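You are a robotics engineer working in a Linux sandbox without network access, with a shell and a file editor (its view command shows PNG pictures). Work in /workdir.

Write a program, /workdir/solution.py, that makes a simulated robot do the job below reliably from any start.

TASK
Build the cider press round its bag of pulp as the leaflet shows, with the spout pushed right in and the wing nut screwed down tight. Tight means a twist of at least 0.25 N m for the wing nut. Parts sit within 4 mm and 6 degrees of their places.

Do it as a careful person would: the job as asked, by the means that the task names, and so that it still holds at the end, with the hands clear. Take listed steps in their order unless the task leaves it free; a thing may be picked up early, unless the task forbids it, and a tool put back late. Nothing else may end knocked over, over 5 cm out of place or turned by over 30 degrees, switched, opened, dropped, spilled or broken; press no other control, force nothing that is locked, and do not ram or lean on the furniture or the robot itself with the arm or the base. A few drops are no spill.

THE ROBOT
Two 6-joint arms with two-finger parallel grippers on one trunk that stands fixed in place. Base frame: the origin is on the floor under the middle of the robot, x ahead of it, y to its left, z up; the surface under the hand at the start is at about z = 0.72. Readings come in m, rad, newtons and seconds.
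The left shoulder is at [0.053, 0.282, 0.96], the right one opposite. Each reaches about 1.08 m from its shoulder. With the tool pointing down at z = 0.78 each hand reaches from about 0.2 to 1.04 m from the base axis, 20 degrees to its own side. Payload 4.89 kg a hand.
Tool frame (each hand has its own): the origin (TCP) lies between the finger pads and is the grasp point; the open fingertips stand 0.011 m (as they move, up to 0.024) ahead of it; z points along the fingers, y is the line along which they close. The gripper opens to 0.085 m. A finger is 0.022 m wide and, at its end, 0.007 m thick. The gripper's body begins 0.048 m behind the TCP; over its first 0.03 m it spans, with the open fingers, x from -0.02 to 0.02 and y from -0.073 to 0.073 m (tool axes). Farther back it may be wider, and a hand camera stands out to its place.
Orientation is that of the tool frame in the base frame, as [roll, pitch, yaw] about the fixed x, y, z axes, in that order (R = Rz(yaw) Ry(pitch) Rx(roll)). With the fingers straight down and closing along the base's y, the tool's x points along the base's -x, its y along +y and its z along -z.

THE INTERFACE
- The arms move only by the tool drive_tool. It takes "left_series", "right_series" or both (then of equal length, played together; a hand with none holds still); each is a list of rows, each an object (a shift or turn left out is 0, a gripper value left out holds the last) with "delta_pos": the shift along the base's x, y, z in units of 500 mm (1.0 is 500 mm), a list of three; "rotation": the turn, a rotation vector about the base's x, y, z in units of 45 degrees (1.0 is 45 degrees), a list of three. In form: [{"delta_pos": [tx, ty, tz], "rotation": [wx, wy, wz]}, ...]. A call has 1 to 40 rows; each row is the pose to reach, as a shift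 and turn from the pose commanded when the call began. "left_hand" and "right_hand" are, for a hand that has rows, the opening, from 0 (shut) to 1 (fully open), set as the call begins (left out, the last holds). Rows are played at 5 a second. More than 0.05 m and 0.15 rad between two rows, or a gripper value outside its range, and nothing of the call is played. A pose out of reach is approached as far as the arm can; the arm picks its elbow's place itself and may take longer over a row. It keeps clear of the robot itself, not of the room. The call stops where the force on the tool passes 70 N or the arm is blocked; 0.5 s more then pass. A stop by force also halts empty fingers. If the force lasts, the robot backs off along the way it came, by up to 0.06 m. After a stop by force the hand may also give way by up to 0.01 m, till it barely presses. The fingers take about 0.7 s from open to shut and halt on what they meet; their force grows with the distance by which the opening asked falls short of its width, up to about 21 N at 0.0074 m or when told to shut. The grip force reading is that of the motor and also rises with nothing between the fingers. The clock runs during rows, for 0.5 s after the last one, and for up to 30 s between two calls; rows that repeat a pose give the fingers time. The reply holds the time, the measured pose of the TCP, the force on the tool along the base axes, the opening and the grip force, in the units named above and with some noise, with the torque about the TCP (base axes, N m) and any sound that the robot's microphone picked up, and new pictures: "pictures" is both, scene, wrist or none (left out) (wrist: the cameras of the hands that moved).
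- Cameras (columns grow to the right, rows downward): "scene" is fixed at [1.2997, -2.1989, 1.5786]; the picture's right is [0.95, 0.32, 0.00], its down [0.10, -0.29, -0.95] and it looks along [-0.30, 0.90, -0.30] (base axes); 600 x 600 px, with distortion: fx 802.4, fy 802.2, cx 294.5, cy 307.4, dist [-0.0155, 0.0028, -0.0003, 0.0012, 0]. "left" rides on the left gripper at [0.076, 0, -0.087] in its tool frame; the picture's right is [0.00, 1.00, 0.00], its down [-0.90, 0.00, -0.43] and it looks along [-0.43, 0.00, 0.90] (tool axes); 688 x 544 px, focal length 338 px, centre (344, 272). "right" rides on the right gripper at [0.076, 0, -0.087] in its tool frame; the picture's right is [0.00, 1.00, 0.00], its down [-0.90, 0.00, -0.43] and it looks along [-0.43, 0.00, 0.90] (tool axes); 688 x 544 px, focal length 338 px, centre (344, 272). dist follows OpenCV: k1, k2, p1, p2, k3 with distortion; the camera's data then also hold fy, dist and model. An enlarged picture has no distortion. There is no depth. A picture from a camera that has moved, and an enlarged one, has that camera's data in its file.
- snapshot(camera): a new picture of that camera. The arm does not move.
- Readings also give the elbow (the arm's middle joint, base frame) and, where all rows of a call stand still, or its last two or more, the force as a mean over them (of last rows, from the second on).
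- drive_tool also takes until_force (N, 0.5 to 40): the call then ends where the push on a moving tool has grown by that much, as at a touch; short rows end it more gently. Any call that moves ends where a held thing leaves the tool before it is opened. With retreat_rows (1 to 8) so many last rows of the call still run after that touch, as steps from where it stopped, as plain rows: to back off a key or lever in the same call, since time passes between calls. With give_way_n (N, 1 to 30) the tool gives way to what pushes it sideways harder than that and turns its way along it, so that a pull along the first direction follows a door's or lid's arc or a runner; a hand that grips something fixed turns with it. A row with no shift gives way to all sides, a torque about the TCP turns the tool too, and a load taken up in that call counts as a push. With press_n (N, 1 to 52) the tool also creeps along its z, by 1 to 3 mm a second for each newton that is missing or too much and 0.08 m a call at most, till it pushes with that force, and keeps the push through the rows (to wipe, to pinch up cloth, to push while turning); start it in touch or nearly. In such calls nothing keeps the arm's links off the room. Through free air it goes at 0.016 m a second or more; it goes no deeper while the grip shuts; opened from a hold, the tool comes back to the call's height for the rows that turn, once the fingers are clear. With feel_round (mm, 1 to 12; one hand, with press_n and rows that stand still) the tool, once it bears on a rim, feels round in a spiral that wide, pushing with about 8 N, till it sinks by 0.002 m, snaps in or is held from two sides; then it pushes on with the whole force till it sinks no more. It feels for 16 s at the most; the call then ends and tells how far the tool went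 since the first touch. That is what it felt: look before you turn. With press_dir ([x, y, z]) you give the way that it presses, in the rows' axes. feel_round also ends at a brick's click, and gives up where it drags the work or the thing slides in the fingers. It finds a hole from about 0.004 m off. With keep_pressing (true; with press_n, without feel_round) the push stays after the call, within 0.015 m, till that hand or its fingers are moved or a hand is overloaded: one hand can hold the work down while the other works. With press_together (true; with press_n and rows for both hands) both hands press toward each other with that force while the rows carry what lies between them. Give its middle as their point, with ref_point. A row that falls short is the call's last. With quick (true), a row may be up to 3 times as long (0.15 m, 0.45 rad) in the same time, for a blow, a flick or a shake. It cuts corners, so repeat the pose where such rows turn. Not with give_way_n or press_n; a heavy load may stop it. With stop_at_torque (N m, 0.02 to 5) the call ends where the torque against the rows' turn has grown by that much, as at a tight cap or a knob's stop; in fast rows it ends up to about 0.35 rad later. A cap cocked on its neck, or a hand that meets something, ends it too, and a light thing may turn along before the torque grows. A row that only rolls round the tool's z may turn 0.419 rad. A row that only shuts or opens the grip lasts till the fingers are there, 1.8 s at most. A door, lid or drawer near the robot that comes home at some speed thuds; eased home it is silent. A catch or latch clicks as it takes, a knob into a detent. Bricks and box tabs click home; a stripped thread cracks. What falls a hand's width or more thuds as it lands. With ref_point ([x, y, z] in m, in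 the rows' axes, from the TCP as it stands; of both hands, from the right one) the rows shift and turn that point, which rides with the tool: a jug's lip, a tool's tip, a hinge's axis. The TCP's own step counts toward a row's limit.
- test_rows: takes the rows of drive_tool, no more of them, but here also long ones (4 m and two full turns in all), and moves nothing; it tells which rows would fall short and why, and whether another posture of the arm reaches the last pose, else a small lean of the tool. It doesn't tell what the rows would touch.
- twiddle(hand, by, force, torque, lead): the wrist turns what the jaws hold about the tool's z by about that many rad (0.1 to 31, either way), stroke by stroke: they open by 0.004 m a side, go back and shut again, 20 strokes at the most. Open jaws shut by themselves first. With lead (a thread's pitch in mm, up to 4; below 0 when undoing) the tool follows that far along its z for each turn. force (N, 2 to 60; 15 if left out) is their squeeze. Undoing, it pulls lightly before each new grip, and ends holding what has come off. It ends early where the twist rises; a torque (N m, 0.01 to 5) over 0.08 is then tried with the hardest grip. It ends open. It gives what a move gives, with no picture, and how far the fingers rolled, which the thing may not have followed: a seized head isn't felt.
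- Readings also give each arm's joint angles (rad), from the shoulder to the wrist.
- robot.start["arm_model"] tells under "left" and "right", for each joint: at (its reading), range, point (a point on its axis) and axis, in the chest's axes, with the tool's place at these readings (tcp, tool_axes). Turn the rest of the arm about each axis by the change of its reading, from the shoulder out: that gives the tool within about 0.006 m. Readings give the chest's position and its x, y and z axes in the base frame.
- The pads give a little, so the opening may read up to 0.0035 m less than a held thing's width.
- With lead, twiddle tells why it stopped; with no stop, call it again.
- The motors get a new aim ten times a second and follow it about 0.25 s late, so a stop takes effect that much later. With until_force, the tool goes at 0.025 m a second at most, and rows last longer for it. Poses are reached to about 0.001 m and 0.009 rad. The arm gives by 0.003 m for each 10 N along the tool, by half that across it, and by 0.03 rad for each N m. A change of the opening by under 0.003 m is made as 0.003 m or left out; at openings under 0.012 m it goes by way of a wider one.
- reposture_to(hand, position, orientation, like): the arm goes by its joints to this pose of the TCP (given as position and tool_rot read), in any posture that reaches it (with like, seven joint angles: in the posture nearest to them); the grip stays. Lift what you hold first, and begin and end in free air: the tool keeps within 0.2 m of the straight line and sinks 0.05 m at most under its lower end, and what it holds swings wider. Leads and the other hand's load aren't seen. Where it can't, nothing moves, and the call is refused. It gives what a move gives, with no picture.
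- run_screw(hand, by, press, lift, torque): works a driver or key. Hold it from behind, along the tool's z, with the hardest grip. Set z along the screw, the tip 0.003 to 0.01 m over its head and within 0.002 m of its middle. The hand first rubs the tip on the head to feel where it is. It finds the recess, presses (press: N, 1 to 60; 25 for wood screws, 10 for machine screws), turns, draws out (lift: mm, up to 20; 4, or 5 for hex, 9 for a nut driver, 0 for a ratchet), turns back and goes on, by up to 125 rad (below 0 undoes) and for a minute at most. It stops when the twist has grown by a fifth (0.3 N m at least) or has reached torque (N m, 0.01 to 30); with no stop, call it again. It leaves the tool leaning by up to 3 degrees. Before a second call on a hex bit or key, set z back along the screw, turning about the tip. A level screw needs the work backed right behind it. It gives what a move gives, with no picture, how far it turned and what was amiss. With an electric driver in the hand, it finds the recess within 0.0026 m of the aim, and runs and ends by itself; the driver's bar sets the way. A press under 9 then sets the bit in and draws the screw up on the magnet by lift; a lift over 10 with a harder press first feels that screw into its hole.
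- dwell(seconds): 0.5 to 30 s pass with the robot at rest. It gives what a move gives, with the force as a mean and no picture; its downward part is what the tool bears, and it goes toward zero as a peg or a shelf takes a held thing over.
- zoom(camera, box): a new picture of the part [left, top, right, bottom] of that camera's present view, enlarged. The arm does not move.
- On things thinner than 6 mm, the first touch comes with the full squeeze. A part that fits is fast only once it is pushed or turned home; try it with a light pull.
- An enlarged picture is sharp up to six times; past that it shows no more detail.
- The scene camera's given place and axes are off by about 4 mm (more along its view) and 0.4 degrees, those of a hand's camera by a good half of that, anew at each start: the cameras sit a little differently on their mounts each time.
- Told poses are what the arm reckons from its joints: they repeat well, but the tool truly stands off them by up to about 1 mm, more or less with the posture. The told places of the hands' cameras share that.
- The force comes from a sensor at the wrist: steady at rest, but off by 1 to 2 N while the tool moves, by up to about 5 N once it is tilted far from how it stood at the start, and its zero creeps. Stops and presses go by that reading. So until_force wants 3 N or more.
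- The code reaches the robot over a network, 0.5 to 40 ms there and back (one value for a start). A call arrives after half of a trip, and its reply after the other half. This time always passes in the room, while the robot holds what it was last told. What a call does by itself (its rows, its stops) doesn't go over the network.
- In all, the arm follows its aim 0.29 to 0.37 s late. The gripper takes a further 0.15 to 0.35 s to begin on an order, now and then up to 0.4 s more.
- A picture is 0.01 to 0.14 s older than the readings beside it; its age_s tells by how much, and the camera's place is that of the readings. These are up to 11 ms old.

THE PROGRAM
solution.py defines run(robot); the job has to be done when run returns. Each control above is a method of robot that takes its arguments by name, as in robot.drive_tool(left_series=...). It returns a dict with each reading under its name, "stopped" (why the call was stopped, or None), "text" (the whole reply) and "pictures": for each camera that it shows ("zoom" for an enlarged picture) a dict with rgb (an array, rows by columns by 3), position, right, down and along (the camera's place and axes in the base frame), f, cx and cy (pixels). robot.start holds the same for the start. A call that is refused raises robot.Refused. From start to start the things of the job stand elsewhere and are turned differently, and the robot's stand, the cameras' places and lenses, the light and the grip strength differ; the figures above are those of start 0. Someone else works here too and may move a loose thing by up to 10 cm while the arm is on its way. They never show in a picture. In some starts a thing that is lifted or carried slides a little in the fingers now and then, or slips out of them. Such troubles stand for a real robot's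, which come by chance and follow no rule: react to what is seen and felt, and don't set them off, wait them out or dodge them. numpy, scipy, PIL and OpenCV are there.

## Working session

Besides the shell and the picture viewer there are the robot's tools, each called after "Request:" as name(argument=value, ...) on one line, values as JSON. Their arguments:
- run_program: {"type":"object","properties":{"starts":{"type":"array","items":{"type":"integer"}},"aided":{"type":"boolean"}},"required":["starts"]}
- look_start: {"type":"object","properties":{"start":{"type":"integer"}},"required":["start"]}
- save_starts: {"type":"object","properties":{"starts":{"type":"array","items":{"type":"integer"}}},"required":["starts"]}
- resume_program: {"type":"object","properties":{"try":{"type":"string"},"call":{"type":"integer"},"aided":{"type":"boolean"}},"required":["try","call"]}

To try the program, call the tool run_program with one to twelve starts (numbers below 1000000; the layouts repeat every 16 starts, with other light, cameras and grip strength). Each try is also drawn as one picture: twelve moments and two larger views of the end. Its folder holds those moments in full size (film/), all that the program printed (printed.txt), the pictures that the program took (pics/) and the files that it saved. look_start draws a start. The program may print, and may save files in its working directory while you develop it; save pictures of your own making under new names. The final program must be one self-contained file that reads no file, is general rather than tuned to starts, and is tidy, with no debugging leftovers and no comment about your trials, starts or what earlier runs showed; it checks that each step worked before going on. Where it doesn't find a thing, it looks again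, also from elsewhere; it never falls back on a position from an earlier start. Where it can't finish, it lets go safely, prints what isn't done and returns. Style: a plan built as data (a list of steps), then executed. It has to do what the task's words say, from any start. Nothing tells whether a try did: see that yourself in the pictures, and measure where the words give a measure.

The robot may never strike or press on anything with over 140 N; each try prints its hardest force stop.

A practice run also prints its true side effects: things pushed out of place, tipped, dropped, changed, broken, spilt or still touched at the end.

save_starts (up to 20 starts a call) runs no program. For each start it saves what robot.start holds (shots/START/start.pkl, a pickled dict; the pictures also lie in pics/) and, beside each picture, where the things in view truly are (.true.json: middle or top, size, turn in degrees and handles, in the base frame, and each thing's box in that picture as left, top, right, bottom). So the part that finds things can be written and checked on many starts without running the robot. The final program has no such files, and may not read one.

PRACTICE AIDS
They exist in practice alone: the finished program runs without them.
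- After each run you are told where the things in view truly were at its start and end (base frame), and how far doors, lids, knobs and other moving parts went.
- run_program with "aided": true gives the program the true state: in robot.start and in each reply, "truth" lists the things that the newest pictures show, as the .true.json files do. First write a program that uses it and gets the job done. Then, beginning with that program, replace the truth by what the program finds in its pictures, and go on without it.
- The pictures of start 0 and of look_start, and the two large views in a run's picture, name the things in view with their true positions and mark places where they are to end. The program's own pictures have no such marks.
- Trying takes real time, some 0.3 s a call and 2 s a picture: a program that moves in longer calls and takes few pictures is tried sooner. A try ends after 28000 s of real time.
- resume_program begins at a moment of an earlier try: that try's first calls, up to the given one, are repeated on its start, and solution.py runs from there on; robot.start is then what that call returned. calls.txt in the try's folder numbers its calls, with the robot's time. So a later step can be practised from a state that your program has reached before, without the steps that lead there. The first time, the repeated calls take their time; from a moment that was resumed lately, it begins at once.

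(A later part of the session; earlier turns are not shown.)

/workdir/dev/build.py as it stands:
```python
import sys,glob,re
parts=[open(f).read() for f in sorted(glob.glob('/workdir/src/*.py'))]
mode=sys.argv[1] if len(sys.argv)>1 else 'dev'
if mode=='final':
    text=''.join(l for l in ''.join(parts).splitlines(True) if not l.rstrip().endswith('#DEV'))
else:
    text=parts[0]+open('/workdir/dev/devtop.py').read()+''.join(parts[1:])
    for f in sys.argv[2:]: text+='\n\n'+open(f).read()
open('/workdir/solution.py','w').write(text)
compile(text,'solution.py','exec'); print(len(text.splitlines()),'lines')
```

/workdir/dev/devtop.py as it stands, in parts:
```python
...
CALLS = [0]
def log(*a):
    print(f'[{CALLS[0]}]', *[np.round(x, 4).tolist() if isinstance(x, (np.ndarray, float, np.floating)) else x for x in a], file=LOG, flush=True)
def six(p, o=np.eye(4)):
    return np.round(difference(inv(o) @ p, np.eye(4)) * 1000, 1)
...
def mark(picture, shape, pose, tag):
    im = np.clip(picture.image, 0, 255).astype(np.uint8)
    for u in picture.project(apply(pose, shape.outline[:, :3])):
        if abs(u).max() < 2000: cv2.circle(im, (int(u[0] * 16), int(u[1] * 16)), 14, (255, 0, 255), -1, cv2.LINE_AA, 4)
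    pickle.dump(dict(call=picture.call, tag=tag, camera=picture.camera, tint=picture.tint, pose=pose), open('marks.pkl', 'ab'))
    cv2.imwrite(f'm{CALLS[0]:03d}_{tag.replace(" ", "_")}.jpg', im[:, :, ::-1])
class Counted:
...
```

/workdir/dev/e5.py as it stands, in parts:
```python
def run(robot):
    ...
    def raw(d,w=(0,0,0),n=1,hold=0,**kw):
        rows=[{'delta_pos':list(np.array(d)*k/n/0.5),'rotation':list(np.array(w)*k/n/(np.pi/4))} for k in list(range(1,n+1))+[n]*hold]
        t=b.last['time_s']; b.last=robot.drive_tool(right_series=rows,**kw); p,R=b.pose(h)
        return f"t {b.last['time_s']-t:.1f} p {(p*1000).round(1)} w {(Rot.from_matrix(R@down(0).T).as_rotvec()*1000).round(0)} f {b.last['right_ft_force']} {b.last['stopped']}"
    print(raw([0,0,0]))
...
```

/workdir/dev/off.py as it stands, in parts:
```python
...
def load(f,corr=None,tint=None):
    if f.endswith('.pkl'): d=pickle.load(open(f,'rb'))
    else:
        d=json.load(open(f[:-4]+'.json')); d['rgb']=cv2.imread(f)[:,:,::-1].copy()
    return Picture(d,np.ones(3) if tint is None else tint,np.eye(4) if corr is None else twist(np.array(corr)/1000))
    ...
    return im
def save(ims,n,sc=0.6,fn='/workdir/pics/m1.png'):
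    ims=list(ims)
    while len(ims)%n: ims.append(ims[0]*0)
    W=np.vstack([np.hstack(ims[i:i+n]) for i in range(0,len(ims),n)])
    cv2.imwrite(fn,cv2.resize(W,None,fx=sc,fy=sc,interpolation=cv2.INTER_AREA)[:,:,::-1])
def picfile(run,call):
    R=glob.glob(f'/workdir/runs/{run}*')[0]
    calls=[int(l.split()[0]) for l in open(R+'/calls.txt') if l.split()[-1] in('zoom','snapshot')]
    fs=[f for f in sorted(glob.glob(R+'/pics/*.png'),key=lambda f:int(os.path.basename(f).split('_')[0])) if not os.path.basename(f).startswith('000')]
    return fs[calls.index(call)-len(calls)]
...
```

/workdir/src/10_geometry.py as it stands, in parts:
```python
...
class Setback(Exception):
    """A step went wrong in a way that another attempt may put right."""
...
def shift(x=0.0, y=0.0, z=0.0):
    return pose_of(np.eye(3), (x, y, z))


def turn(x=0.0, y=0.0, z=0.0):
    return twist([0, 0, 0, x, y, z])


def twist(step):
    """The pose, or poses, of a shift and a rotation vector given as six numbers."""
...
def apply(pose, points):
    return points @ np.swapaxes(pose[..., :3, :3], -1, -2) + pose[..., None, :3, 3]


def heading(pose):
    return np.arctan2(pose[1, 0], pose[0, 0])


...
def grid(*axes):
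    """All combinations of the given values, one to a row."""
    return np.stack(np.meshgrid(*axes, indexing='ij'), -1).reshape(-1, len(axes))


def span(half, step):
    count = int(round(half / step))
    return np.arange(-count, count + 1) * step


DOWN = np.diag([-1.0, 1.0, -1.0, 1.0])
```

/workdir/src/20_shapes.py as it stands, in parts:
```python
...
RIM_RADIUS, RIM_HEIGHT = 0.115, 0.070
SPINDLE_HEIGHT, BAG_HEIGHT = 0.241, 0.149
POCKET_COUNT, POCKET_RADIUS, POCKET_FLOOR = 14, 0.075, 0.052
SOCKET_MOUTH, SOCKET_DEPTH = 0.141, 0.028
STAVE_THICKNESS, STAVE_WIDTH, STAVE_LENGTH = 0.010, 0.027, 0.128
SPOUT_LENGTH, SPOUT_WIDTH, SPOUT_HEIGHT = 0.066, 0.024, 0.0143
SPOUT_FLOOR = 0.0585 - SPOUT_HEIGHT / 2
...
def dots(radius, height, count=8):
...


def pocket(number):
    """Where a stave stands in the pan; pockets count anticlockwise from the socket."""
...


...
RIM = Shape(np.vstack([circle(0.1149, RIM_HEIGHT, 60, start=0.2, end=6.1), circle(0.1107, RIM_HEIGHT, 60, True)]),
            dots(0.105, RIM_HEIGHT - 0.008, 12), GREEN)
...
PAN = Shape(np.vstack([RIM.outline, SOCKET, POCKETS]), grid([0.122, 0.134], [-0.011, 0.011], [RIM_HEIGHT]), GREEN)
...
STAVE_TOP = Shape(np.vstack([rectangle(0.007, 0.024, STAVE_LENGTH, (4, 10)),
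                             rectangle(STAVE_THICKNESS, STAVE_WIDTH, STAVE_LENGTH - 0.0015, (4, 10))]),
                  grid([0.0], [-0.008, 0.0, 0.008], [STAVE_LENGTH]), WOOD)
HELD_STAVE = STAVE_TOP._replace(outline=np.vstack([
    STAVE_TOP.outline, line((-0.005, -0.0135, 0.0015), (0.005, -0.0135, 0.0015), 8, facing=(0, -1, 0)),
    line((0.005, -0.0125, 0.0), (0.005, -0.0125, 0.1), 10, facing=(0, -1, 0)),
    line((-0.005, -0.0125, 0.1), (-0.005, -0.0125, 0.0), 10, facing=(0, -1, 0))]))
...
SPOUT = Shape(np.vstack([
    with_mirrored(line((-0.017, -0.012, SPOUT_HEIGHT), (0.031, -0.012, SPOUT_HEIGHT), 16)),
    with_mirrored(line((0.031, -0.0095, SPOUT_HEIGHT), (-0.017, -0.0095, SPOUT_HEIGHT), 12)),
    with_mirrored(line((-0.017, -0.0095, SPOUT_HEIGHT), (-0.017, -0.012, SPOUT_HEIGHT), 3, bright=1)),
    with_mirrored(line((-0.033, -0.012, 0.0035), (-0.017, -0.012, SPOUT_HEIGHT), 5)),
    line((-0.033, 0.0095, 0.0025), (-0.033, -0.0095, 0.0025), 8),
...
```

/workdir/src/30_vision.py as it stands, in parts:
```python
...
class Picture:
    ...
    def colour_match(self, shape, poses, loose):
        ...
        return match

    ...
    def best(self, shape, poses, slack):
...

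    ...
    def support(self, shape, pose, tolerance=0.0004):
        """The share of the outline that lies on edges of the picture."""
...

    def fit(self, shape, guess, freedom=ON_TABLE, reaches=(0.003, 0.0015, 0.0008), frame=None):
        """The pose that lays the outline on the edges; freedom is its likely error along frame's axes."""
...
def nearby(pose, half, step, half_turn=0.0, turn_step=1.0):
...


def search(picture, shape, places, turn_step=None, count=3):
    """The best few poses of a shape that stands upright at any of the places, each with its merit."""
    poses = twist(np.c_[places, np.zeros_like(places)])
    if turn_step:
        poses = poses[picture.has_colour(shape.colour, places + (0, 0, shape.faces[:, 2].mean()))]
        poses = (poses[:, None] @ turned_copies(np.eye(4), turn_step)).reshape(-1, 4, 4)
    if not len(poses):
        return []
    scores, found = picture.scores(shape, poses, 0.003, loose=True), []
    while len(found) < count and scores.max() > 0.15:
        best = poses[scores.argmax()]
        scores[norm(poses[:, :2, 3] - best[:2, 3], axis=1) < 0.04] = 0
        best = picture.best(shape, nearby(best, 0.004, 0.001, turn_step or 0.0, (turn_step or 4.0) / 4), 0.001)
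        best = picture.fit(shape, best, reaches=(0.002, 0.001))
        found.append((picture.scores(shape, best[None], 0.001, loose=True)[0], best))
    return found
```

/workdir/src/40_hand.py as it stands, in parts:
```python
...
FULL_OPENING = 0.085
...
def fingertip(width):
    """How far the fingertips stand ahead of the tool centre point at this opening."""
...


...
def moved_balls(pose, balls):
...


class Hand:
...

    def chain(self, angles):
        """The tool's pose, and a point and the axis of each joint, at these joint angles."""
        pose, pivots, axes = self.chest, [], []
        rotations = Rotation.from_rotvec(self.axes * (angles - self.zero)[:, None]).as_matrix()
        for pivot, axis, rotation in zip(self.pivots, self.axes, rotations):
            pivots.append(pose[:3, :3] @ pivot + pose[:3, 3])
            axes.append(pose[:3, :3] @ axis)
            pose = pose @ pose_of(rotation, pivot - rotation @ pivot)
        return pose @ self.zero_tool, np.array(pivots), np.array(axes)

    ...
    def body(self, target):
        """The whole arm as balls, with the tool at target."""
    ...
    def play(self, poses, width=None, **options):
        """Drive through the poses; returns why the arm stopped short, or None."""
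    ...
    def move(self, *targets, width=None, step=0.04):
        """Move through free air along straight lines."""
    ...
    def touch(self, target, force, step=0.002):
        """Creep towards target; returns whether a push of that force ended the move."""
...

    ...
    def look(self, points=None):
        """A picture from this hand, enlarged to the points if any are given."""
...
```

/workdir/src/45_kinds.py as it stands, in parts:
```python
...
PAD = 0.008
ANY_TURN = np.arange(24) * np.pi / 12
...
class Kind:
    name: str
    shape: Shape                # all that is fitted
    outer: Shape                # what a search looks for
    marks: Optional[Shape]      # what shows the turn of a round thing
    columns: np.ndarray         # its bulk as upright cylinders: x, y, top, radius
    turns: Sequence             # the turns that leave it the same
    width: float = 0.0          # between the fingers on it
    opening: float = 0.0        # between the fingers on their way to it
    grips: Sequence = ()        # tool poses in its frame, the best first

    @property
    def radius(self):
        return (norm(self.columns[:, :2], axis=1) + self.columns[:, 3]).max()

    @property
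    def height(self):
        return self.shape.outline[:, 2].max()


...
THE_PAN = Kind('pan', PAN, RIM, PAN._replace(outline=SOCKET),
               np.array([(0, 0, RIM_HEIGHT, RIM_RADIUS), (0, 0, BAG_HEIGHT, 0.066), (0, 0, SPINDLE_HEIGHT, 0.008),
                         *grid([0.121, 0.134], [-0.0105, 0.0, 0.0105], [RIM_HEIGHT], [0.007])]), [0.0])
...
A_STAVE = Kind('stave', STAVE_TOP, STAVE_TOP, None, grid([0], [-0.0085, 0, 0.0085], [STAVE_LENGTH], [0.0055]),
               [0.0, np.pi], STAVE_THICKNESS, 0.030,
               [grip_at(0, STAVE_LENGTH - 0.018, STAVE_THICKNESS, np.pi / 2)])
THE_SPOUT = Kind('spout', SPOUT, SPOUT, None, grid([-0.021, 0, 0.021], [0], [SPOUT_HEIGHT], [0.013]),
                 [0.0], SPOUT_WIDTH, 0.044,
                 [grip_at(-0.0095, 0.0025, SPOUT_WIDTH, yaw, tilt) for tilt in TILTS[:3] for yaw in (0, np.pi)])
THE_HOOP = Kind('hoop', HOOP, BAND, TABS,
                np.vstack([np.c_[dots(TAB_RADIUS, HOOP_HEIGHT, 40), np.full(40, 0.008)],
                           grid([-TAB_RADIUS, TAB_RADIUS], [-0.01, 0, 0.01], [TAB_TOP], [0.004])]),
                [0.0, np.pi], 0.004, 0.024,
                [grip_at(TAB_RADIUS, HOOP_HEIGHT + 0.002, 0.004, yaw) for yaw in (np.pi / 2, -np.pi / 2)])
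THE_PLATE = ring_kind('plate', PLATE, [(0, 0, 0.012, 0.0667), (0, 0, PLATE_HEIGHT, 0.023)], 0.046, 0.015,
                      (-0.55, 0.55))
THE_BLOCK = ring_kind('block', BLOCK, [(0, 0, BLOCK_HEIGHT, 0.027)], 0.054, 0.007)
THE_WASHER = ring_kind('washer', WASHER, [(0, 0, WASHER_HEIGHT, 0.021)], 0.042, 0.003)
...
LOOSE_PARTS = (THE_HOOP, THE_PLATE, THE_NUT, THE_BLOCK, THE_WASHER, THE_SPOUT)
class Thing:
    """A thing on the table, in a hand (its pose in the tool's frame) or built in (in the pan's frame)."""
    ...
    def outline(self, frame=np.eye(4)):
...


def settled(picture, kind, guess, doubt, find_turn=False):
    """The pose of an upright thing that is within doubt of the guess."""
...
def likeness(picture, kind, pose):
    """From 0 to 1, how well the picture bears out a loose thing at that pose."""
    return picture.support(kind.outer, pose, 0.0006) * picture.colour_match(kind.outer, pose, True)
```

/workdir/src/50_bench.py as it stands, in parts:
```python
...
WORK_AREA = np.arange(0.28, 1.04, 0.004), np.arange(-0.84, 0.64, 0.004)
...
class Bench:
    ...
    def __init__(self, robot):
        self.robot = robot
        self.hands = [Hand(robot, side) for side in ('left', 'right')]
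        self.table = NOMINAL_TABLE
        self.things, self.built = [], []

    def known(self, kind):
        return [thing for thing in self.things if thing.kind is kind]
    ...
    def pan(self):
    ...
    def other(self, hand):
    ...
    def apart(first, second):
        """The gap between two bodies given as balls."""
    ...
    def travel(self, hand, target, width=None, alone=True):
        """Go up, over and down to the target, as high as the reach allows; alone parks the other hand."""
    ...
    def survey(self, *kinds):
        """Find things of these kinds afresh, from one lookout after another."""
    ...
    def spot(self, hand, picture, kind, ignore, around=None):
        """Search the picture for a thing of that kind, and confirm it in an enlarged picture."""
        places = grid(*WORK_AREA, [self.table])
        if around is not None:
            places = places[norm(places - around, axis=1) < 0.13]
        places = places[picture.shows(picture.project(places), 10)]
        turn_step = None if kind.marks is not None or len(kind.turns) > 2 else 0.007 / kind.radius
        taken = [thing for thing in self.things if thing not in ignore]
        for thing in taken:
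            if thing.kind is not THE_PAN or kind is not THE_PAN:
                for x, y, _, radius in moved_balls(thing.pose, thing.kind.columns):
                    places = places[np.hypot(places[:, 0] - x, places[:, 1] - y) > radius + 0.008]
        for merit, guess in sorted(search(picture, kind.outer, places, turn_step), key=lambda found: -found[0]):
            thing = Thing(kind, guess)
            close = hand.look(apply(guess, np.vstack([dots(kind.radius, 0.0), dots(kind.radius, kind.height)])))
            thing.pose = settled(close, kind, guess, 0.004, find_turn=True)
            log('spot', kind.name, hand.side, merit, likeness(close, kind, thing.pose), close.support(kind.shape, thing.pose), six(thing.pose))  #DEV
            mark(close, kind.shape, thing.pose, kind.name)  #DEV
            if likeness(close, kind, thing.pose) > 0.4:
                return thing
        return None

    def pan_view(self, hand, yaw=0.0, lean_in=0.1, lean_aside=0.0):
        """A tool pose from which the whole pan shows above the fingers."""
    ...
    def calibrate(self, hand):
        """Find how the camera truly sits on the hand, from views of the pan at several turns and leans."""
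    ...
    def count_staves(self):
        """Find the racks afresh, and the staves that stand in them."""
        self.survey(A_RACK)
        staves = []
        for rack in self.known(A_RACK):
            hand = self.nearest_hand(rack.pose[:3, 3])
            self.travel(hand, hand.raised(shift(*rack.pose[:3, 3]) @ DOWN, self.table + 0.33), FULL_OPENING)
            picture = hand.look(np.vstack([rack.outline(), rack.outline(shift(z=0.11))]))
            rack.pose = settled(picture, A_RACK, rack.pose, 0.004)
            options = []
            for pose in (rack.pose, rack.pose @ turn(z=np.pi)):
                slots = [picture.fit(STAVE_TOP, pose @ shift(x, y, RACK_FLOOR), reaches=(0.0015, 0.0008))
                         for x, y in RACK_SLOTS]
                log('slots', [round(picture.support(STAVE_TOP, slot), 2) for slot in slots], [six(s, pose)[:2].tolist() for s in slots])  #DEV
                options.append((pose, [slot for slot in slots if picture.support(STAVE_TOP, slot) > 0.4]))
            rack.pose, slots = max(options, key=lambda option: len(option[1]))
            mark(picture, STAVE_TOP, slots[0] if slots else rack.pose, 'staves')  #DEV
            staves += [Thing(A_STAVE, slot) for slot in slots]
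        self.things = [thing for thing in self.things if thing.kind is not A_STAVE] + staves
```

```bash
cd /workdir
python - <<'E'
s=open('src/45_kinds.py').read()
s=s.replace('''    grips: Sequence = ()        # tool poses in its frame, the best first
''','''    grips: Sequence = ()        # tool poses in its frame, the best first
    held: Optional[Shape] = None    # what shows of it in the fingers, if not its shape
    sag: float = 0.003          # how far it may tip against the fingers
''')
s=s.replace("STAVE_THICKNESS, np.pi / 2)])","STAVE_THICKNESS, np.pi / 2)], HELD_STAVE)")
s=s.replace("for yaw in (np.pi / 2, -np.pi / 2)])","for yaw in (np.pi / 2, -np.pi / 2)], sag=0.05)")
s=s.replace('''    return picture.support(kind.outer, pose, 0.0006) * picture.colour_match(kind.outer, pose, True)''','''    tolerance = 0.002 if kind is THE_PAN else 0.0006
    return picture.support(kind.outer, pose, tolerance) * picture.colour_match(kind.outer, pose, True)''')
open('src/45_kinds.py','w').write(s)
s=open('src/30_vision.py').read()
s=s.replace("scores.max() > 0.15:","scores.max() > 0.2:")
open('src/30_vision.py','w').write(s)
s=open('src/50_bench.py').read()
s=s.replace('''            thing = Thing(kind, guess)
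''','''            if merit < 0.3:
                break
            thing = Thing(kind, guess)
''').replace("thing.pose) > 0.4:\n                return thing","thing.pose) > 0.45:\n                return thing")
s=s.replace("round(picture.support(STAVE_TOP, slot), 2) for slot in slots], [six(s, pose)[:2].tolist() for s in slots])","round(float(picture.support(STAVE_TOP, slot)), 2) for slot in slots])")
s=s.replace('''            if thing.kind is not THE_PAN or kind is not THE_PAN:
                for x, y, _, radius in moved_balls(thing.pose, thing.kind.columns):
                    places = places[np.hypot(places[:, 0] - x, places[:, 1] - y) > radius + 0.008]
''','''            for x, y, _, radius in moved_balls(thing.pose, thing.kind.columns):
                places = places[np.hypot(places[:, 0] - x, places[:, 1] - y) > radius + 0.008]
''')
open('src/50_bench.py','w').write(s)
E
cat > src/60_handling.py <<'E'
# ---------------------------------------------------------------------------------------------
# Taking things up and setting them down
# ---------------------------------------------------------------------------------------------

HOVER = 0.07
Choice = namedtuple('Choice', 'rating hand grip pose')


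def best_of(choices):
    return max(choices, key=lambda choice: choice.rating)


class Handler(Bench):
    """Chooses hands and grips, and watches what they hold."""

    def rating(self, hand, tools, width, rise, ignore=()):
        """Above 0 where the hand can work at these tool poses, and above 1 where it can with ease."""
        room = self.room(tools, width, ignore=ignore)
        ease = hand.ease(*tools, shift(z=rise) @ tools[0]) if room > 0 else -1
        return min(ease / 0.25, room / 0.006, 1) + 0.1 * min(ease, 1) + 3 * min(room, 0.03) if ease > 0 else -1

    def best_turn(self, hand, kind, pose, grip, width, rise, ignore=()):
        """Of the turns that leave a thing at that pose the same, the one that suits this grip best."""
        poses = [pose @ turn(z=angle) for angle in kind.turns]
        return best_of(Choice(self.rating(hand, [pose @ grip], width, rise, ignore), hand, grip, pose)
                       for pose in poses)

    def best_pick(self, hand, thing, grip):
        return self.best_turn(hand, thing.kind, thing.pose, grip, thing.kind.opening, HOVER, [thing])

    def choose(self, thing, suits):
        """The hand and grip for a thing; suits(hand, grip) rates them for where it is going."""
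        choices = []
        for grip in thing.kind.grips:
            for hand in self.hands:
                pick = self.best_pick(hand, thing, grip)
                choices.append(pick._replace(rating=min(pick.rating, suits(hand, grip))) if pick.rating > 0 else pick)
            if best_of(choices).rating > 1:
                break
        return best_of(choices)

    def fetch(self, kind, suits, which=None):
        """Returns a hand that holds a thing of that kind in a way that suits where it is going."""
        for hand in self.hands:
            if hand.load is not None and hand.load.kind is kind:
                return hand
        if not self.known(kind):
            self.find_again(kind)
        thing = self.known(kind)[0] if which is None else which()
        choice = self.choose(thing, suits)
        log('choice', kind.name, choice.rating, choice.hand.side, six(choice.grip @ inv(DOWN)), six(choice.pose))  #DEV
        if choice.rating <= 0:
            self.pass_on(thing, suits)
            return self.fetch(kind, suits, which)
        self.take(thing, choice)
        return choice.hand

    def find_again(self, kind):
        if kind is A_STAVE:
            self.count_staves()
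        else:
            self.survey(kind)

    def take(self, thing, choice):
        """Look at the thing from close by, grip it and lift it."""
        kind, hand, grip = thing.kind, choice.hand, choice.grip
        self.travel(hand, choice.pose @ grip @ shift(z=-HOVER), kind.opening)
        picture = hand.look(apply(choice.pose, np.vstack([kind.shape.outline[:, :3], dots(0.02, kind.height)])))
        pose = settled(picture, kind, choice.pose, 0.004)
        log('close', kind.name, picture.support(kind.outer, pose, 0.0006), six(pose, choice.pose))  #DEV
        mark(picture, kind.shape, pose, 'close ' + kind.name)  #DEV
        if picture.support(kind.outer, pose, 0.0006) < 0.4:
            self.find_again(kind)
            raise Setback(f'the {kind.name} was not where it had been')
        thing.pose = pose
        hand.move(pose @ grip @ shift(z=-0.045))
        if hand.touch(pose @ grip, 6, 0.004):
            hand.move(pose @ grip @ shift(z=-HOVER))
            self.find_again(kind)
            raise Setback(f'the fingers met something on their way to the {kind.name}')
        hand.rest(0.0)
        hand.load = Thing(kind, inv(hand.tool) @ pose)
        self.things.remove(thing)
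        hand.move(shift(z=0.03) @ hand.aim, step=0.01)
        self.measure_load(hand)

    def measure_load(self, hand):
        """See how the load lies in the fingers now."""
        kind, tool = hand.load.kind, hand.tool
        if not hand.holds():
            raise Setback(f'the {kind.name} is not in the fingers')
        shape, guess = kind.held or kind.shape, tool @ hand.load.pose
        picture = hand.look(apply(guess, shape.outline[:, :3]))
        pads = tool @ shift(z=fingertip(kind.width) - PAD)
        freedom = np.array([0.001, 0.0005, 0.001, kind.sag, 0.02, 0.01])
        reaches = (0.002, 0.001, 0.0005) if kind is not THE_HOOP else (0.006, 0.003, 0.0015, 0.0008)
        pose = picture.fit(shape, guess, freedom, reaches, pads)
        log('load', kind.name, hand.width, picture.support(shape, pose), six(inv(pads) @ pose @ inv(guess) @ pads), 'part', six(pose, guess))  #DEV
        mark(picture, shape, pose, 'held ' + kind.name)  #DEV
        hand.load.pose = inv(tool) @ pose

    def measure_pan(self, hand):
        """Bring the pan's place up to date from where the hand stands; returns the picture."""
        picture = hand.look(apply(self.pan.pose, dots(0.145, RIM_HEIGHT, 16)))
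        pose = picture.fit(PAN, self.pan.pose, [0.002, 0.002, 1e-5, 1e-5, 1e-5, 0.01])
        log('pan', hand.side, picture.support(RIM, pose), picture.support(PAN, pose), six(pose, self.pan.pose))  #DEV
        mark(picture, PAN, pose, 'pan')  #DEV
        self.pan.pose = pose
        return picture

    def lower(self, hand, seat, mouth, force=5.0):
        """Lower the load, slowly from mouth above its seat on; returns how far above the seat it stops."""
        target = seat @ inv(hand.load.pose)
        slow = shift(z=mouth + 0.006) @ target
        if hand.aim[2, 3] < slow[2, 3] + 0.003 or not hand.touch(slow, force, 0.005):
            hand.touch(shift(z=-0.006) @ target, force, 0.0015)
        log('lower', hand.load.kind.name, six(hand.tool @ hand.load.pose, seat), hand.force)  #DEV
        return hand.tool[2, 3] - target[2, 3]

    def let_go(self, hand, rise=HOVER):
        """Open the fingers a little and rise; returns the thing, with its pose in the base frame."""
        thing, hand.load = hand.load, None
        thing.pose = hand.tool @ thing.pose
        hand.rest(thing.kind.width + 0.012)
        hand.move(shift(z=rise) @ hand.aim, step=0.025)
        return thing

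    def free_places(self, kind):
        """Places with room for such a thing among those on the table, the handiest for both arms first."""
        places = grid(WORK_AREA[0][::5], WORK_AREA[1][::5], [self.table])
        places = places[[cv2.pointPolygonTest(self.ground, tuple(place[:2]), True) > -0.02 for place in places]]
        gaps = self.gaps(places, kind.radius)
        reach = cdist(places[:, :2], [hand.base[:2] for hand in self.hands]).max(1)
        order = np.argsort(np.maximum(reach, 0.7) - 2 * np.minimum(gaps, 0.06))
        return places[order[gaps[order] > 0.02]]

    def put_on_table(self, hand, pose):
        self.travel(hand, shift(z=0.04) @ pose @ inv(hand.load.pose))
        self.measure_load(hand)
        hand.move(shift(z=0.03) @ pose @ inv(hand.load.pose))
        self.lower(hand, pose, 0.002)
        thing = self.let_go(hand)
        thing.pose = shift(*thing.pose[:2, 3], pose[2, 3]) @ turn(z=heading(thing.pose))
        self.things.append(thing)

    def pass_on(self, thing, suits):
        """Move a thing to a place on the table from where a hand can take it in a way that suits."""
        kind = thing.kind
        pick = self.choose(thing, lambda hand, grip: np.inf)
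        takers = [(hand, grip) for grip in kind.grips for hand in self.hands if suits(hand, grip) > 0]
        if pick.rating > 0 and takers:
            for place, angle in product(self.free_places(kind)[:40], ANY_TURN[::2]):
                there = Thing(kind, shift(*place) @ turn(z=angle))
                if (self.rating(pick.hand, [there.pose @ pick.grip], kind.opening, HOVER, [thing]) > 1
                        and any(self.best_pick(hand, there, grip).rating > 1 for hand, grip in takers)):
                    self.take(thing, pick)
                    return self.put_on_table(pick.hand, there.pose)
        self.find_again(kind)
        raise Setback(f'no hand can bring the {kind.name} to its place')


E
cat > src/70_job.py <<'E'
# ---------------------------------------------------------------------------------------------
# The steps of the leaflet
# ---------------------------------------------------------------------------------------------

SPOUT_SEAT = shift(SOCKET_MOUTH + SPOUT_LENGTH / 2 - SOCKET_DEPTH, 0, SPOUT_FLOOR) @ turn(z=np.pi)
SPOUT_RUN = SOCKET_DEPTH + 0.006
STAVE_TOPS = POCKET_FLOOR + STAVE_LENGTH
HOOP_SEAT = shift(z=STAVE_TOPS - 0.015) @ turn(z=np.pi / 2)
# Shifts to try, one after another, where a part lands on the edge of its seat.
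NUDGES = [(0, 0), (0, 0), (0.0015, 0), (-0.0015, 0), (0, 0.0015), (0, -0.0015)]


class Job(Handler):
    def find_pan(self):
        self.survey(THE_PAN)

    def calibrate_camera(self, side):
        self.calibrate(next(hand for hand in self.hands if hand.side == side))

    def find_parts(self):
        self.count_staves()
        if len(self.known(A_STAVE)) != POCKET_COUNT:
            raise Setback(f'only {len(self.known(A_STAVE))} staves were found')
        self.survey(*LOOSE_PARTS)
        self.ground = cv2.convexHull(np.float32([thing.pose[:2, 3] for thing in self.things]))

    def is_built(self, kind):
        return any(thing.kind is kind for thing in self.built)

    # The spout

    def spout_tools(self, grip):
        return [self.pan.pose @ shift(out) @ SPOUT_SEAT @ grip for out in (SPOUT_RUN, 0.008)]

    def backstop(self, pusher, tools):
        """How the other hand can best stand against the rim opposite the socket while this one pushes."""
        hand, choices = self.other(pusher), []
        bodies = np.vstack([pusher.body(tool) for tool in (*tools, shift(z=0.08) @ tools[0])])
        for lean_out, lean_aside, yaw in product((0.1, 0.35, 0.6), (0.0, 0.3, -0.3), (0, np.pi)):
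            tool = (self.pan.pose @ turn(z=np.pi) @ shift(RIM_RADIUS + 0.0015, 0, RIM_HEIGHT - 0.013)
                    @ turn(x=lean_aside) @ turn(y=lean_out) @ shift(0.011) @ turn(z=yaw) @ DOWN @ shift(z=-fingertip(0)))
            rating = self.rating(hand, [self.pan.pose @ shift(-0.01) @ inv(self.pan.pose) @ tool], 0.0, 0.08)
            if rating > 0:
                rating = min(rating, (self.apart(hand.body(tool), bodies) - 0.03) / 0.04)
            choices.append(Choice(rating - 0.1 * (lean_out + abs(lean_aside)), hand, None, tool))
        return best_of(choices)

    def suits_spout(self, hand, grip):
        tools = self.spout_tools(grip)
        rating = self.rating(hand, tools, SPOUT_WIDTH + 0.012, 0.08, self.known(THE_SPOUT))
        lying = (self.pan.pose @ shift(SPOUT_RUN) @ SPOUT_SEAT)[:3, 3] + self.pan.pose[:3, 0] * 0.021
        if self.gaps(lying[None], 0.013, self.known(THE_SPOUT))[0] < 0.004:
            return -1
        return min(rating, self.backstop(hand, tools).rating) if rating > 0 else rating

    def fit_spout(self):
        hand = self.fetch(THE_SPOUT, self.suits_spout)
        stop = self.backstop(hand, self.spout_tools(inv(hand.load.pose)))
        self.travel(hand, shift(z=0.15) @ self.spout_tools(inv(hand.load.pose))[0])
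        self.measure_pan(hand)
        stop = self.backstop(hand, self.spout_tools(inv(hand.load.pose)))
        log('backstop', stop.rating, six(stop.pose @ inv(DOWN), self.pan.pose))  #DEV
        outward = shift(*self.pan.pose[:3, 0] * -0.012)
        self.travel(stop.hand, shift(z=0.04) @ outward @ stop.pose, 0.0)
        stop.hand.move(outward @ stop.pose)
        stop.hand.touch(stop.pose, 5, 0.0015)
        self.travel(hand, shift(z=0.03) @ self.spout_tools(inv(hand.load.pose))[0], alone=False)
        hand.move(self.spout_tools(inv(hand.load.pose))[0])
        self.measure_load(hand)
        self.measure_pan(hand)
        hand.move(self.spout_tools(inv(hand.load.pose))[0])
        for out in np.arange(SPOUT_RUN, -0.016, -0.002):  #DEV
            hand.play([self.pan.pose @ shift(out) @ SPOUT_SEAT @ inv(hand.load.pose)] * 2)  #DEV
            log('push', out, six(hand.tool @ hand.load.pose, self.pan.pose @ SPOUT_SEAT), hand.force @ self.pan.pose[:3, :3], hand.reading.get('right_ft_force'), hand.reading.get('left_ft_force'), hand.reading['stopped'], [k for k in hand.reading if 'sound' in k])  #DEV
            if norm(hand.force) > 45: break  #DEV
        hand.move(shift(*self.pan.pose[:3, 0] * norm(hand.force) * 0.0002) @ hand.aim)
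        self.let_go(hand)
        stop.hand.move(outward @ stop.hand.aim, shift(z=0.08) @ outward @ stop.hand.aim)
        self.travel(hand, self.pan_view(hand), FULL_OPENING)
        picture = hand.look(apply(self.pan.pose, dots(0.19, RIM_HEIGHT, 16)))
        self.pan.pose = settled(picture, THE_PAN, self.pan.pose, 0.015)
        self.measure_pan(hand)
        seat = self.pan.pose @ SPOUT_SEAT
        picture = hand.look(apply(seat, SPOUT.outline[:, :3]))
        pose = picture.fit(SPOUT, picture.best(SPOUT, seat @ twist(grid(span(0.02, 0.0005), *[[0]] * 5)), 0.0005))
        log('spout', six(pose, seat), picture.support(SPOUT, pose))  #DEV
        mark(picture, SPOUT, pose, 'spout in')  #DEV
        self.built.append(Thing(THE_SPOUT, SPOUT_SEAT))

    # Parts that go in from above

    def put_in(self, kind, seat, clear, mouth, which=None, grips=None):
        """Bring a part over its seat in the pan and lower it in; clear and mouth are heights above the seat."""
        def placing(hand, grip):
            return self.best_turn(hand, kind, self.pan.pose @ seat, grip, kind.width + 0.012, clear)

        hand = self.fetch(kind, lambda hand, grip: placing(hand, grip).rating, which)
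        seat = inv(self.pan.pose) @ placing(hand, inv(hand.load.pose)).pose
        self.travel(hand, shift(z=clear) @ self.pan.pose @ seat @ inv(hand.load.pose))
        for nudge in NUDGES:
            self.measure_load(hand)
            self.measure_pan(hand)
            place = self.pan.pose @ seat @ shift(*nudge)
            hand.move(shift(z=clear) @ place @ inv(hand.load.pose))
            if self.lower(hand, place, mouth) < 0.006:
                return hand, seat
            hand.move(shift(z=clear) @ place @ inv(hand.load.pose), step=0.02)
        raise Setback(f'the {kind.name} does not go into its place')

    def confirm(self, hand, kind, seat):
        place = self.pan.pose @ seat
        picture = hand.look(apply(place, np.vstack([kind.shape.outline[:, :3], dots(0.02, kind.height)])))
        pose = picture.fit(kind.shape, picture.best(kind.outer, nearby(place, 0.006, 0.001), 0.001), [0.01, 0.01, 0.002, 1e-4, 1e-4, 0.1])
        log('confirm', kind.name, picture.support(kind.outer, pose, 0.0006), six(pose, place))  #DEV
        mark(picture, kind.shape, pose, 'set ' + kind.name)  #DEV
        self.built.append(Thing(kind, seat))

    def stave_for(self, number):
        """The stave for this pocket, such that all that are left can be reached with their pockets."""
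        staves = self.known(A_STAVE)
        bases = [hand.base[:2] for hand in self.hands]
        to_staves = cdist(bases, [stave.pose[:2, 3] for stave in staves])
        to_pockets = cdist(bases, [(self.pan.pose @ pocket(k))[:2, 3] for k in range(number, POCKET_COUNT)])
        reach = np.maximum(to_pockets[:, :, None], to_staves[:, None, :] - 0.03).min(0)
        return staves[linear_sum_assignment(np.exp(30 * reach[:len(staves)]))[1][0]]

    def set_stave(self, number):
        hand, seat = self.put_in(A_STAVE, pocket(number), STAVE_LENGTH + 0.015, RIM_HEIGHT - POCKET_FLOOR,
                                 lambda: self.stave_for(number))
        self.let_go(hand)
        self.confirm(hand, A_STAVE, seat)

    def set_hoop(self):
        hand, seat = self.put_in(THE_HOOP, HOOP_SEAT, 0.04, 0.018)
        self.let_go(hand)
        self.confirm(hand, THE_HOOP, seat)

    def stack_height(self):
        return BAG_HEIGHT + sum(thing.kind.height for thing in self.built
                                if thing.kind in (THE_PLATE, THE_BLOCK, THE_WASHER))

    def slip_on_spindle(self, kind):
        height = self.stack_height()
        hand, seat = self.put_in(kind, shift(z=height), SPINDLE_HEIGHT - height + 0.015, SPINDLE_HEIGHT - height)
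        self.let_go(hand, 0.09)
        self.confirm(hand, kind, seat)

    def park(self):
        for hand in self.hands:
            self.travel(hand, hand.home, alone=False)


Step = namedtuple('Step', 'aim action arguments', defaults=[()])

PLAN = [
    Step('find the pan', Job.find_pan),
    *(Step(f'calibrate the {side} camera', Job.calibrate_camera, (side,)) for side in ('right', 'left')),
    Step('find the parts', Job.find_parts),
    Step('push the spout into its socket', Job.fit_spout),
    *(Step(f'stand stave {number + 1} in its pocket', Job.set_stave, (number,)) for number in range(POCKET_COUNT)),
    Step('put the hoop over the staves', Job.set_hoop),
    *(Step(f'slip the {kind.name} on the spindle', Job.slip_on_spindle, (kind,))
      for kind in (THE_PLATE, THE_BLOCK, THE_WASHER)),
    Step('take the hands clear', Job.park),
]
E
python - <<'E'
s=open('/workdir/src/40_hand.py').read()
s=s.replace('''    def chain(self''','''    def holds(self):
        """Whether the fingers stand at the width of the load."""
        return max(0.0015, self.load.kind.width - 0.004) < self.width < self.load.kind.width + 0.004

    def chain(self''')
open('/workdir/src/40_hand.py','w').write(s)
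s=open('/workdir/src/50_bench.py').read()
s=s.replace("        self.things, self.built = [], []\n","        self.things, self.built = [], []\n        self.ground = None\n")
open('/workdir/src/50_bench.py','w').write(s)
E
cat > dev/r2.py <<'E'
RESUME = None
def save_state(job, index):
    def th(t): return None if t is None else (t.kind.name, t.pose)
    d = dict(index=index, call=CALLS[0], table=job.table, ground=job.ground, things=[th(t) for t in job.things], built=[th(t) for t in job.built],
             hands=[{k: (th(v) if k == 'load' else v) for k, v in h.__dict__.items() if k not in ('robot', 'reading')} for h in job.hands],
             rest={k: v for k, v in job.__dict__.items() if k not in ('robot', 'hands', 'things', 'built', 'table', 'ground')})
    pickle.dump(d, open('states.pkl', 'ab'))
    print(index, CALLS[0], PLAN[index].aim if index < len(PLAN) else 'end', file=open('steps.txt', 'a'))
def load_state(robot, run, index):
    f = open(f'/workdir/runs/{run}/states.pkl', 'rb')
    while True:
        d = pickle.load(f)
        if d['index'] == index: break
    s = int(run.split('start')[1]); now = robot.start
    robot.__dict__['start'] = pickle.load(open(f'/workdir/dev/starts/{s}.pkl', 'rb'))
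    job = Job(robot); kinds = {k.name: k for k in globals().values() if isinstance(k, Kind)}
    def th(t): return None if t is None else Thing(kinds[t[0]], t[1])
    job.table, job.ground, job.things, job.built = d['table'], d['ground'], [th(t) for t in d['things']], [th(t) for t in d['built']]
    job.__dict__.update(d['rest'])
    for h, v in zip(job.hands, d['hands']):
        h.__dict__.update(v); h.load = th(v['load']); h.reading = now
    CALLS[0] = d['call']
    return job
def begin(robot):
    robot = Counted(robot)
    if RESUME: return load_state(robot, *RESUME), RESUME[1]
    os.makedirs('/workdir/dev/starts', exist_ok=True)
    pickle.dump(dict(robot.start), open('/workdir/dev/starts/%s.pkl' % os.getcwd().split('start')[-1], 'wb'))
    return Job(robot), 0
def run(robot):
    import traceback
    job, first = begin(robot)
    try:
        for index, step in list(enumerate(PLAN))[first:]:
            save_state(job, index); log('==', step.aim)
            step.action(job, *step.arguments)
    except Exception:
        log(traceback.format_exc())
E
python dev/build.py dev dev/r2.py
```

```text
1282 lines
```

Request:
run_program(starts=[0])

```text
start 0: the program ran to its end; ended at 247 s after 145 calls; force stops 0; side effects: cpress stave14 is still touched; picture: runs/010_start0/film.png
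truly, at the start (base frame, m): press pan middle [0.488, -0.076, 0.84], turned 95.0 degrees; oak stave middle [0.517, -0.447, 0.79], turned 174.0 degrees; oak stave middle [0.523, -0.39, 0.79], turned 174.0 degrees; oak stave middle [0.53, -0.332, 0.79], turned 174.0 degrees; oak stave middle [0.536, -0.274, 0.79], turned 174.0 degrees; oak stave middle [0.464, -0.412, 0.79], turned 174.0 degrees; oak stave middle [0.471, -0.355, 0.79], turned 174.0 degrees; oak stave middle [0.477, -0.297, 0.79], turned 174.0 degrees; oak stave middle [0.523, 0.11, 0.79], turned -177.0 degrees; oak stave middle [0.52, 0.167, 0.79], turned -177.0 degrees; oak stave middle [0.517, 0.225, 0.79], turned -177.0 degrees; oak stave middle [0.514, 0.283, 0.79], turned -177.0 degrees; oak stave middle [0.466, 0.136, 0.79], turned -177.0 degrees; oak stave middle [0.463, 0.193, 0.79], turned -177.0 degrees; oak stave middle [0.46, 0.251, 0.79], turned -177.0 degrees; basket hoop middle [0.699, -0.425, 0.741], turned -52.0 degrees
truly, at the end (base frame, m): press pan middle [0.482, -0.076, 0.84], turned 95.0 degrees; oak stave middle [0.517, -0.447, 0.79], turned 174.0 degrees; oak stave middle [0.523, -0.39, 0.79], turned 174.0 degrees; oak stave middle [0.53, -0.332, 0.79], turned 174.0 degrees; oak stave middle [0.541, -0.054, 0.834], turned 17.0 degrees; oak stave middle [0.464, -0.412, 0.79], turned 174.0 degrees; oak stave middle [0.471, -0.355, 0.79], turned 174.0 degrees; oak stave middle [0.477, -0.297, 0.79], turned 174.0 degrees; oak stave middle [0.523, 0.11, 0.79], turned -177.0 degrees; oak stave middle [0.52, 0.167, 0.79], turned -177.0 degrees; oak stave middle [0.517, 0.225, 0.79], turned -177.0 degrees; oak stave middle [0.514, 0.283, 0.79], turned -177.0 degrees; oak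 stave middle [0.466, 0.136, 0.79], turned -177.0 degrees; oak stave middle [0.463, 0.193, 0.79], turned -177.0 degrees; oak stave middle [0.46, 0.251, 0.82], turned -177.0 degrees; basket hoop middle [0.699, -0.425, 0.741], turned -52.0 degrees
```

```bash
cd /workdir/runs/010_start0; sed -n '/== push/,$p' log.txt | cut -c1-220; tail -8 trace.txt | cut -c1-260
```

```text
[63] == push the spout into its socket
[63] choice spout 1.0341 left [-9.5, 0.0, 26.6, 0.0, 0.0, 0.0] [723.1, 42.1, 719.7, 0.0, -0.0, 13.2]
[65] close spout 1.0 [-3.1, 0.6, 0.0, 0.0, -0.0, 8.5]
[70] load spout 0.0241 0.9545 [-0.2, 0.4, 1.0, 0.4, -14.2, 5.0] part [0.4, 0.3, -0.9, -0.4, -14.2, -5.0]
[73] pan left 0.2333 0.0809 [-0.1, -0.2, -0.0, 0.0, 0.0, 0.0]
[73] backstop 1.034 [-129.9, 6.8, 79.0, 154.5, -466.7, -3087.8]
[83] load spout 0.0241 0.8295 [-0.3, -0.4, 0.5, -0.6, -23.6, 1.2] part [0.5, -0.4, -0.2, 0.7, -23.6, -1.2]
[84] pan left 0.1167 0.0983 [0.3, -0.3, -0.0, 0.0, 0.0, 0.6]
[86] push 0.034 [-34.7, -0.3, -0.4, -4.0, -4.8, -3.2] [-0.0569, -0.5471, -0.11] [-0.3, 1.0, -0.1] [0.0, -0.5, -0.2] None []
[87] push 0.032 [-32.5, -0.2, -0.8, -4.0, -4.8, -3.2] [-0.2334, -0.3815, -0.5] [-0.5, 0.5, -0.1] [-0.2, -0.4, -0.5] None []
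[88] push 0.03 [-30.3, -0.6, -0.8, -4.0, -4.8, -3.2] [0.2904, -0.1252, -0.2] [-0.3, 0.7, -0.3] [0.3, -0.1, -0.2] None []
[89] push 0.028 [-28.6, -0.1, 0.1, -4.0, -4.8, -3.2] [-0.0996, 0.0085, -0.1] [-0.2, 1.0, -0.2] [-0.1, 0.0, -0.1] None []
[90] push 0.026 [-26.4, 0.7, -0.4, -2.0, -4.8, -3.3] [0.5552, -0.5493, -0.4] [-0.2, 0.6, -0.2] [0.6, -0.5, -0.4] None []
[91] push 0.024 [-24.4, -0.0, -0.3, -2.0, -4.8, -3.3] [0.6633, -0.4582, -0.5] [-0.2, 0.6, 0.0] [0.7, -0.4, -0.5] None []
[92] push 0.022 [-24.0, 0.2, -0.3, -4.0, 1.2, -4.2] [4.8252, 0.089, -0.8] [-0.4, 0.7, -0.2] [4.8, 0.5, -0.8] None []
[93] push 0.02 [-23.1, -0.0, -0.5, -2.0, 2.2, -2.3] [5.8444, -0.9015, -0.6] [-0.1, 0.6, -0.1] [5.9, -0.4, -0.6] None []
[94] push 0.018 [-21.2, -0.2, -0.4, -2.0, 2.2, -2.3] [8.079, -0.5909, -1.0] [-0.3, 0.6, -0.4] [8.1, 0.1, -1.0] None []
[95] push 0.016 [-19.7, -0.2, -0.6, 0.1, 4.2, -0.4] [9.061, 0.3287, -0.6] [-0.3, 0.7, -0.1] [9.0, 1.1, -0.6] None []
[96] push 0.014 [-18.3, -0.4, -0.4, 1.1, 6.2, 2.6] [10.271, -0.7785, -0.1] [-0.2, 0.8, 0.0] [10.3, 0.1, -0.1] None []
[97] push 0.012 [-16.0, 0.1, -0.5, 1.1, 6.2, 0.6] [10.4873, -0.5963, -0.8] [-0.2, 1.0, -0.2] [10.5, 0.3, -0.8] None []
[98] push 0.01 [-14.7, -0.2, -0.2, 1.1, 6.2, 3.6] [10.4021, -1.5926, -1.1] [-0.2, 0.4, -0.1] [10.5, -0.7, -1.1] None []
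[99] push 0.008 [-12.2, -0.2, -0.3, 1.1, 5.2, 1.6] [10.0291, -1.2596, -1.2] [-0.3, 0.8, -0.5] [10.1, -0.4, -1.2] None []
[100] push 0.006 [-10.0, -0.4, -0.6, 1.1, 5.2, 1.6] [9.8783, -1.8489, -0.7] [-0.3, 0.8, -0.3] [10.0, -1.0, -0.7] None []
[101] push 0.004 [-8.3, -0.3, -0.6, 1.1, 5.2, 1.6] [9.2006, -0.3858, -1.0] [-0.4, 0.6, -0.2] [9.2, 0.4, -1.0] None []
[102] push 0.002 [-6.2, -0.2, -0.8, 3.1, 5.2, 1.5] [10.4277, -1.2937, -1.4] [-0.3, 0.9, -0.3] [10.5, -0.4, -1.4] None []
[103] push -0.0 [-4.2, -0.3, -0.8, 3.1, 5.2, 1.5] [10.8177, -1.4275, -2.4] [-0.1, 0.8, 0.0] [10.9, -0.5, -2.4] None []
[104] push -0.002 [-2.0, -0.3, -0.9, 3.1, 5.2, 1.5] [10.7181, -1.4189, -1.5] [-0.4, 0.7, -0.1] [10.8, -0.5, -1.5] None []
[105] push -0.004 [-0.5, -0.2, -1.0, 1.1, 4.2, 1.6] [11.3782, 0.4315, -3.2] [-0.6, 0.5, -0.3] [11.3, 1.4, -3.2] None []
[106] push -0.006 [1.0, -0.7, -1.1, 1.1, 6.2, 1.6] [13.0038, -0.5105, -3.0] [-0.3, 0.8, -0.1] [13.0, 0.6, -3.0] None []
[107] push -0.008 [3.3, 0.0, -0.8, 1.1, 6.2, -0.4] [14.1595, 0.0932, -3.4] [-0.4, 0.5, -0.5] [14.1, 1.3, -3.4] None []
[108] push -0.01 [4.4, -0.5, -0.8, 1.1, 8.2, -0.4] [13.892, -0.6869, -3.3] [-2.8, 0.5, -0.4] [13.9, 0.5, -3.3] None []
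[109] push -0.012 [5.6, -0.2, -0.6, 1.1, 9.2, -0.4] [17.3537, -1.2842, -1.8] [-5.3, 0.6, -0.3] [17.4, 0.2, -1.8] None []
[110] push -0.014 [7.7, -0.2, -0.5, 1.1, 13.2, -0.4] [15.97, 0.139, -1.2] [-4.9, 0.7, -0.5] [15.9, 1.5, -1.2] None []
[119] pan left 0.9583 0.6156 [0.1, -0.0, 0.0, -0.0, -0.0, 0.0]
[120] spout [-1.6, -0.1, 0.0, 0.0, 0.0, -7.5] 0.4205
[120] == stand stave 1 in its pocket
[120] choice stave 1.0984 right [0.0, 0.0, 134.5, 0.0, 0.0, 1570.8] [537.1, -274.9, 725.7, -0.0, 0.0, 3034.5]
[123] close stave 0.9107 [0.7, -0.2, 0.0, -0.0, 0.0, -6.3]
[128] load stave 0.0099 0.4881 [0.2, 0.9, -1.1, 1.5, -2.6, 0.5] part [-0.7, 0.1, 1.1, 2.6, -1.5, -0.5]
[131] load stave 0.0099 0.5357 [1.5, -0.2, 0.0, 6.8, -0.4, -16.3] part [0.9, -1.4, 0.0, 0.4, -6.6, 16.4]
[132] pan right 0.8833 0.578 [1.4, -0.7, -0.0, -0.0, -0.0, -3.9]
[135] lower stave [0.6, -0.1, -0.7, -2.0, -3.1, 1.9] [0.2, 0.2, 0.4]
[138] confirm stave 0.9286 [-0.4, -0.2, -0.7, -0.0, -0.0, -13.0]
[138] == stand stave 2 in its pocket
[138] choice stave 1.0984 right [0.0, 0.0, 134.5, 0.0, 0.0, 1570.8] [459.2, 251.9, 725.7, 0.0, -0.0, 53.1]
[140] close stave 0.8214 [1.3, -1.0, 0.0, 0.0, -0.0, -2.0]
[145] load stave 0.0099 0.4405 [0.5, -0.1, -0.8, 2.4, -5.3, -7.4] part [0.4, 0.1, 0.8, 5.3, -2.3, 7.4]
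[145] Traceback (most recent call last):
  File "solution.py", line 1280, in run
    step.action(job, *step.arguments)
    ~~~~~~~~~~~^^^^^^^^^^^^^^^^^^^^^^
  File "solution.py", line 1205, in set_stave
    hand, seat = self.put_in(A_STAVE, pocket(number), STAVE_LENGTH + 0.015, RIM_HEIGHT - POCKET_FLOOR,
                 ~~~~~~~~~~~^^^^^^^^^^^^^^^^^^^^^^^^^^^^^^^^^^^^^^^^^^^^^^^^^^^^^^^^^^^^^^^^^^^^^^^^^^
                             lambda: self.stave_for(number))
                             ^^^^^^^^^^^^^^^^^^^^^^^^^^^^^^^
  File "solution.py", line 1176, in put_in
    self.travel(hand, shift(z=clear) @ self.pan.pose @ seat @ inv(hand.load.pose))
    ~~~~~~~~~~~^^^^^^^^^^^^^^^^^^^^^^^^^^^^^^^^^^^^^^^^^^^^^^^^^^^^^^^^^^^^^^^^^^^
  File "solution.py", line 805, in travel
    raise Setback(f'there is no free way for the {hand.side} hand')
<run_path>.Setback: there is no free way for the right hand

[135] t 233.2 right [0.5426, -0.0532, 0.9045] [3.133, -0.009, -1.278] w 0.0099 F [0.2, 0.2, 0.4] M [-0.02, -0.01, 0.03] {'until_force': 5.0} stopped in row 21 (right hand): the force on the tool changed by as much as was asked; the commanded pose now lies on t
[136] t 234.5 right [0.5427, -0.0532, 0.9045] [3.133, -0.009, -1.278] w 0.0221 F [0.17, 0.32, 0.02] M [-0.04, -0.02, 0.03] {'right_hand': 0.2588235294117647} None []
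[137] t 236.0 right [0.5425, -0.0534, 0.9742] [3.133, -0.009, -1.278] w 0.0221 F [0.1, 0.2, -0.3] M [-0.04, 0.01, 0.01] {} None []
[139] t 239.5 right [0.4591, 0.2527, 0.93] [-3.141, 0.0, -1.515] w 0.0299 F [0.3, 0.2, 0.0] M [-0.06, 0.01, 0.02] {'right_hand': 0.3529411764705882} None []
[141] t 240.8 right [0.4602, 0.2502, 0.9058] [3.142, 0.0, -1.524] w 0.0299 F [0.1, 0.0, 0.2] M [-0.04, -0.01, 0.04] {} None []
[142] t 243.9 right [0.4609, 0.2511, 0.8598] [3.142, 0.0, -1.524] w 0.0299 F [0.3, 0.3, 0.1] M [-0.07, 0.02, 0.01] {'until_force': 6} None []
[143] t 245.2 right [0.4609, 0.2511, 0.8597] [-3.141, 0.0, -1.515] w 0.0099 F [0.28, 0.09, 0.23] M [-0.02, 0.01, 0.01] {'right_hand': 0.0} None []
[144] t 246.9 right [0.4608, 0.2506, 0.8902] [-3.141, 0.0, -1.515] w 0.0099 F [0.1, 0.4, -0.6] M [-0.09, 0.0, 0.02] {} None []
```

```bash
cd /workdir/runs/010_start0; grep -o "None \[.\+\]$" trace.txt | sort | uniq -c | head; grep "stopped in" trace.txt | tail -1 | cut -c150-600; cat > /workdir/dev/show.py <<'E'
import sys,glob,cv2,numpy as np
run,n,sc=sys.argv[1],int(sys.argv[2]),float(sys.argv[3])
R=glob.glob(f'/workdir/runs/{run}*')[0]
fs=[f for p in sys.argv[4:] for f in sorted(glob.glob(f'{R}/{p}'))]
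ims=[cv2.resize(cv2.imread(f),(688,544)) for f in fs]
for i,f in zip(ims,fs): cv2.putText(i,f.split('/')[-1][:-4],(8,30),0,1,(0,255,255),2)
while len(ims)%n: ims.append(ims[0]*0)
W=np.vstack([np.hstack(ims[i:i+n]) for i in range(0,len(ims),n)])
cv2.imwrite('/workdir/pics/m1.png',cv2.resize(W,None,fx=sc,fy=sc,interpolation=cv2.INTER_AREA)); print(len(fs),W.shape)
E
python /workdir/dev/show.py 010 3 0.7 'm073*' 'm083*' 'm084*' 'm120*' 'm131*' 'm132*'
```

```text
in row 21 (right hand): the force on the tool changed by as much as was asked; the commanded pose now lies on the row's line, as far along as the tool got ["stopped in row 21 (right hand): the force on the tool changed by as much as was asked; the commanded pose now lies on the row's line, as far along as the tool got"]
6 (1088, 2064, 3)
```

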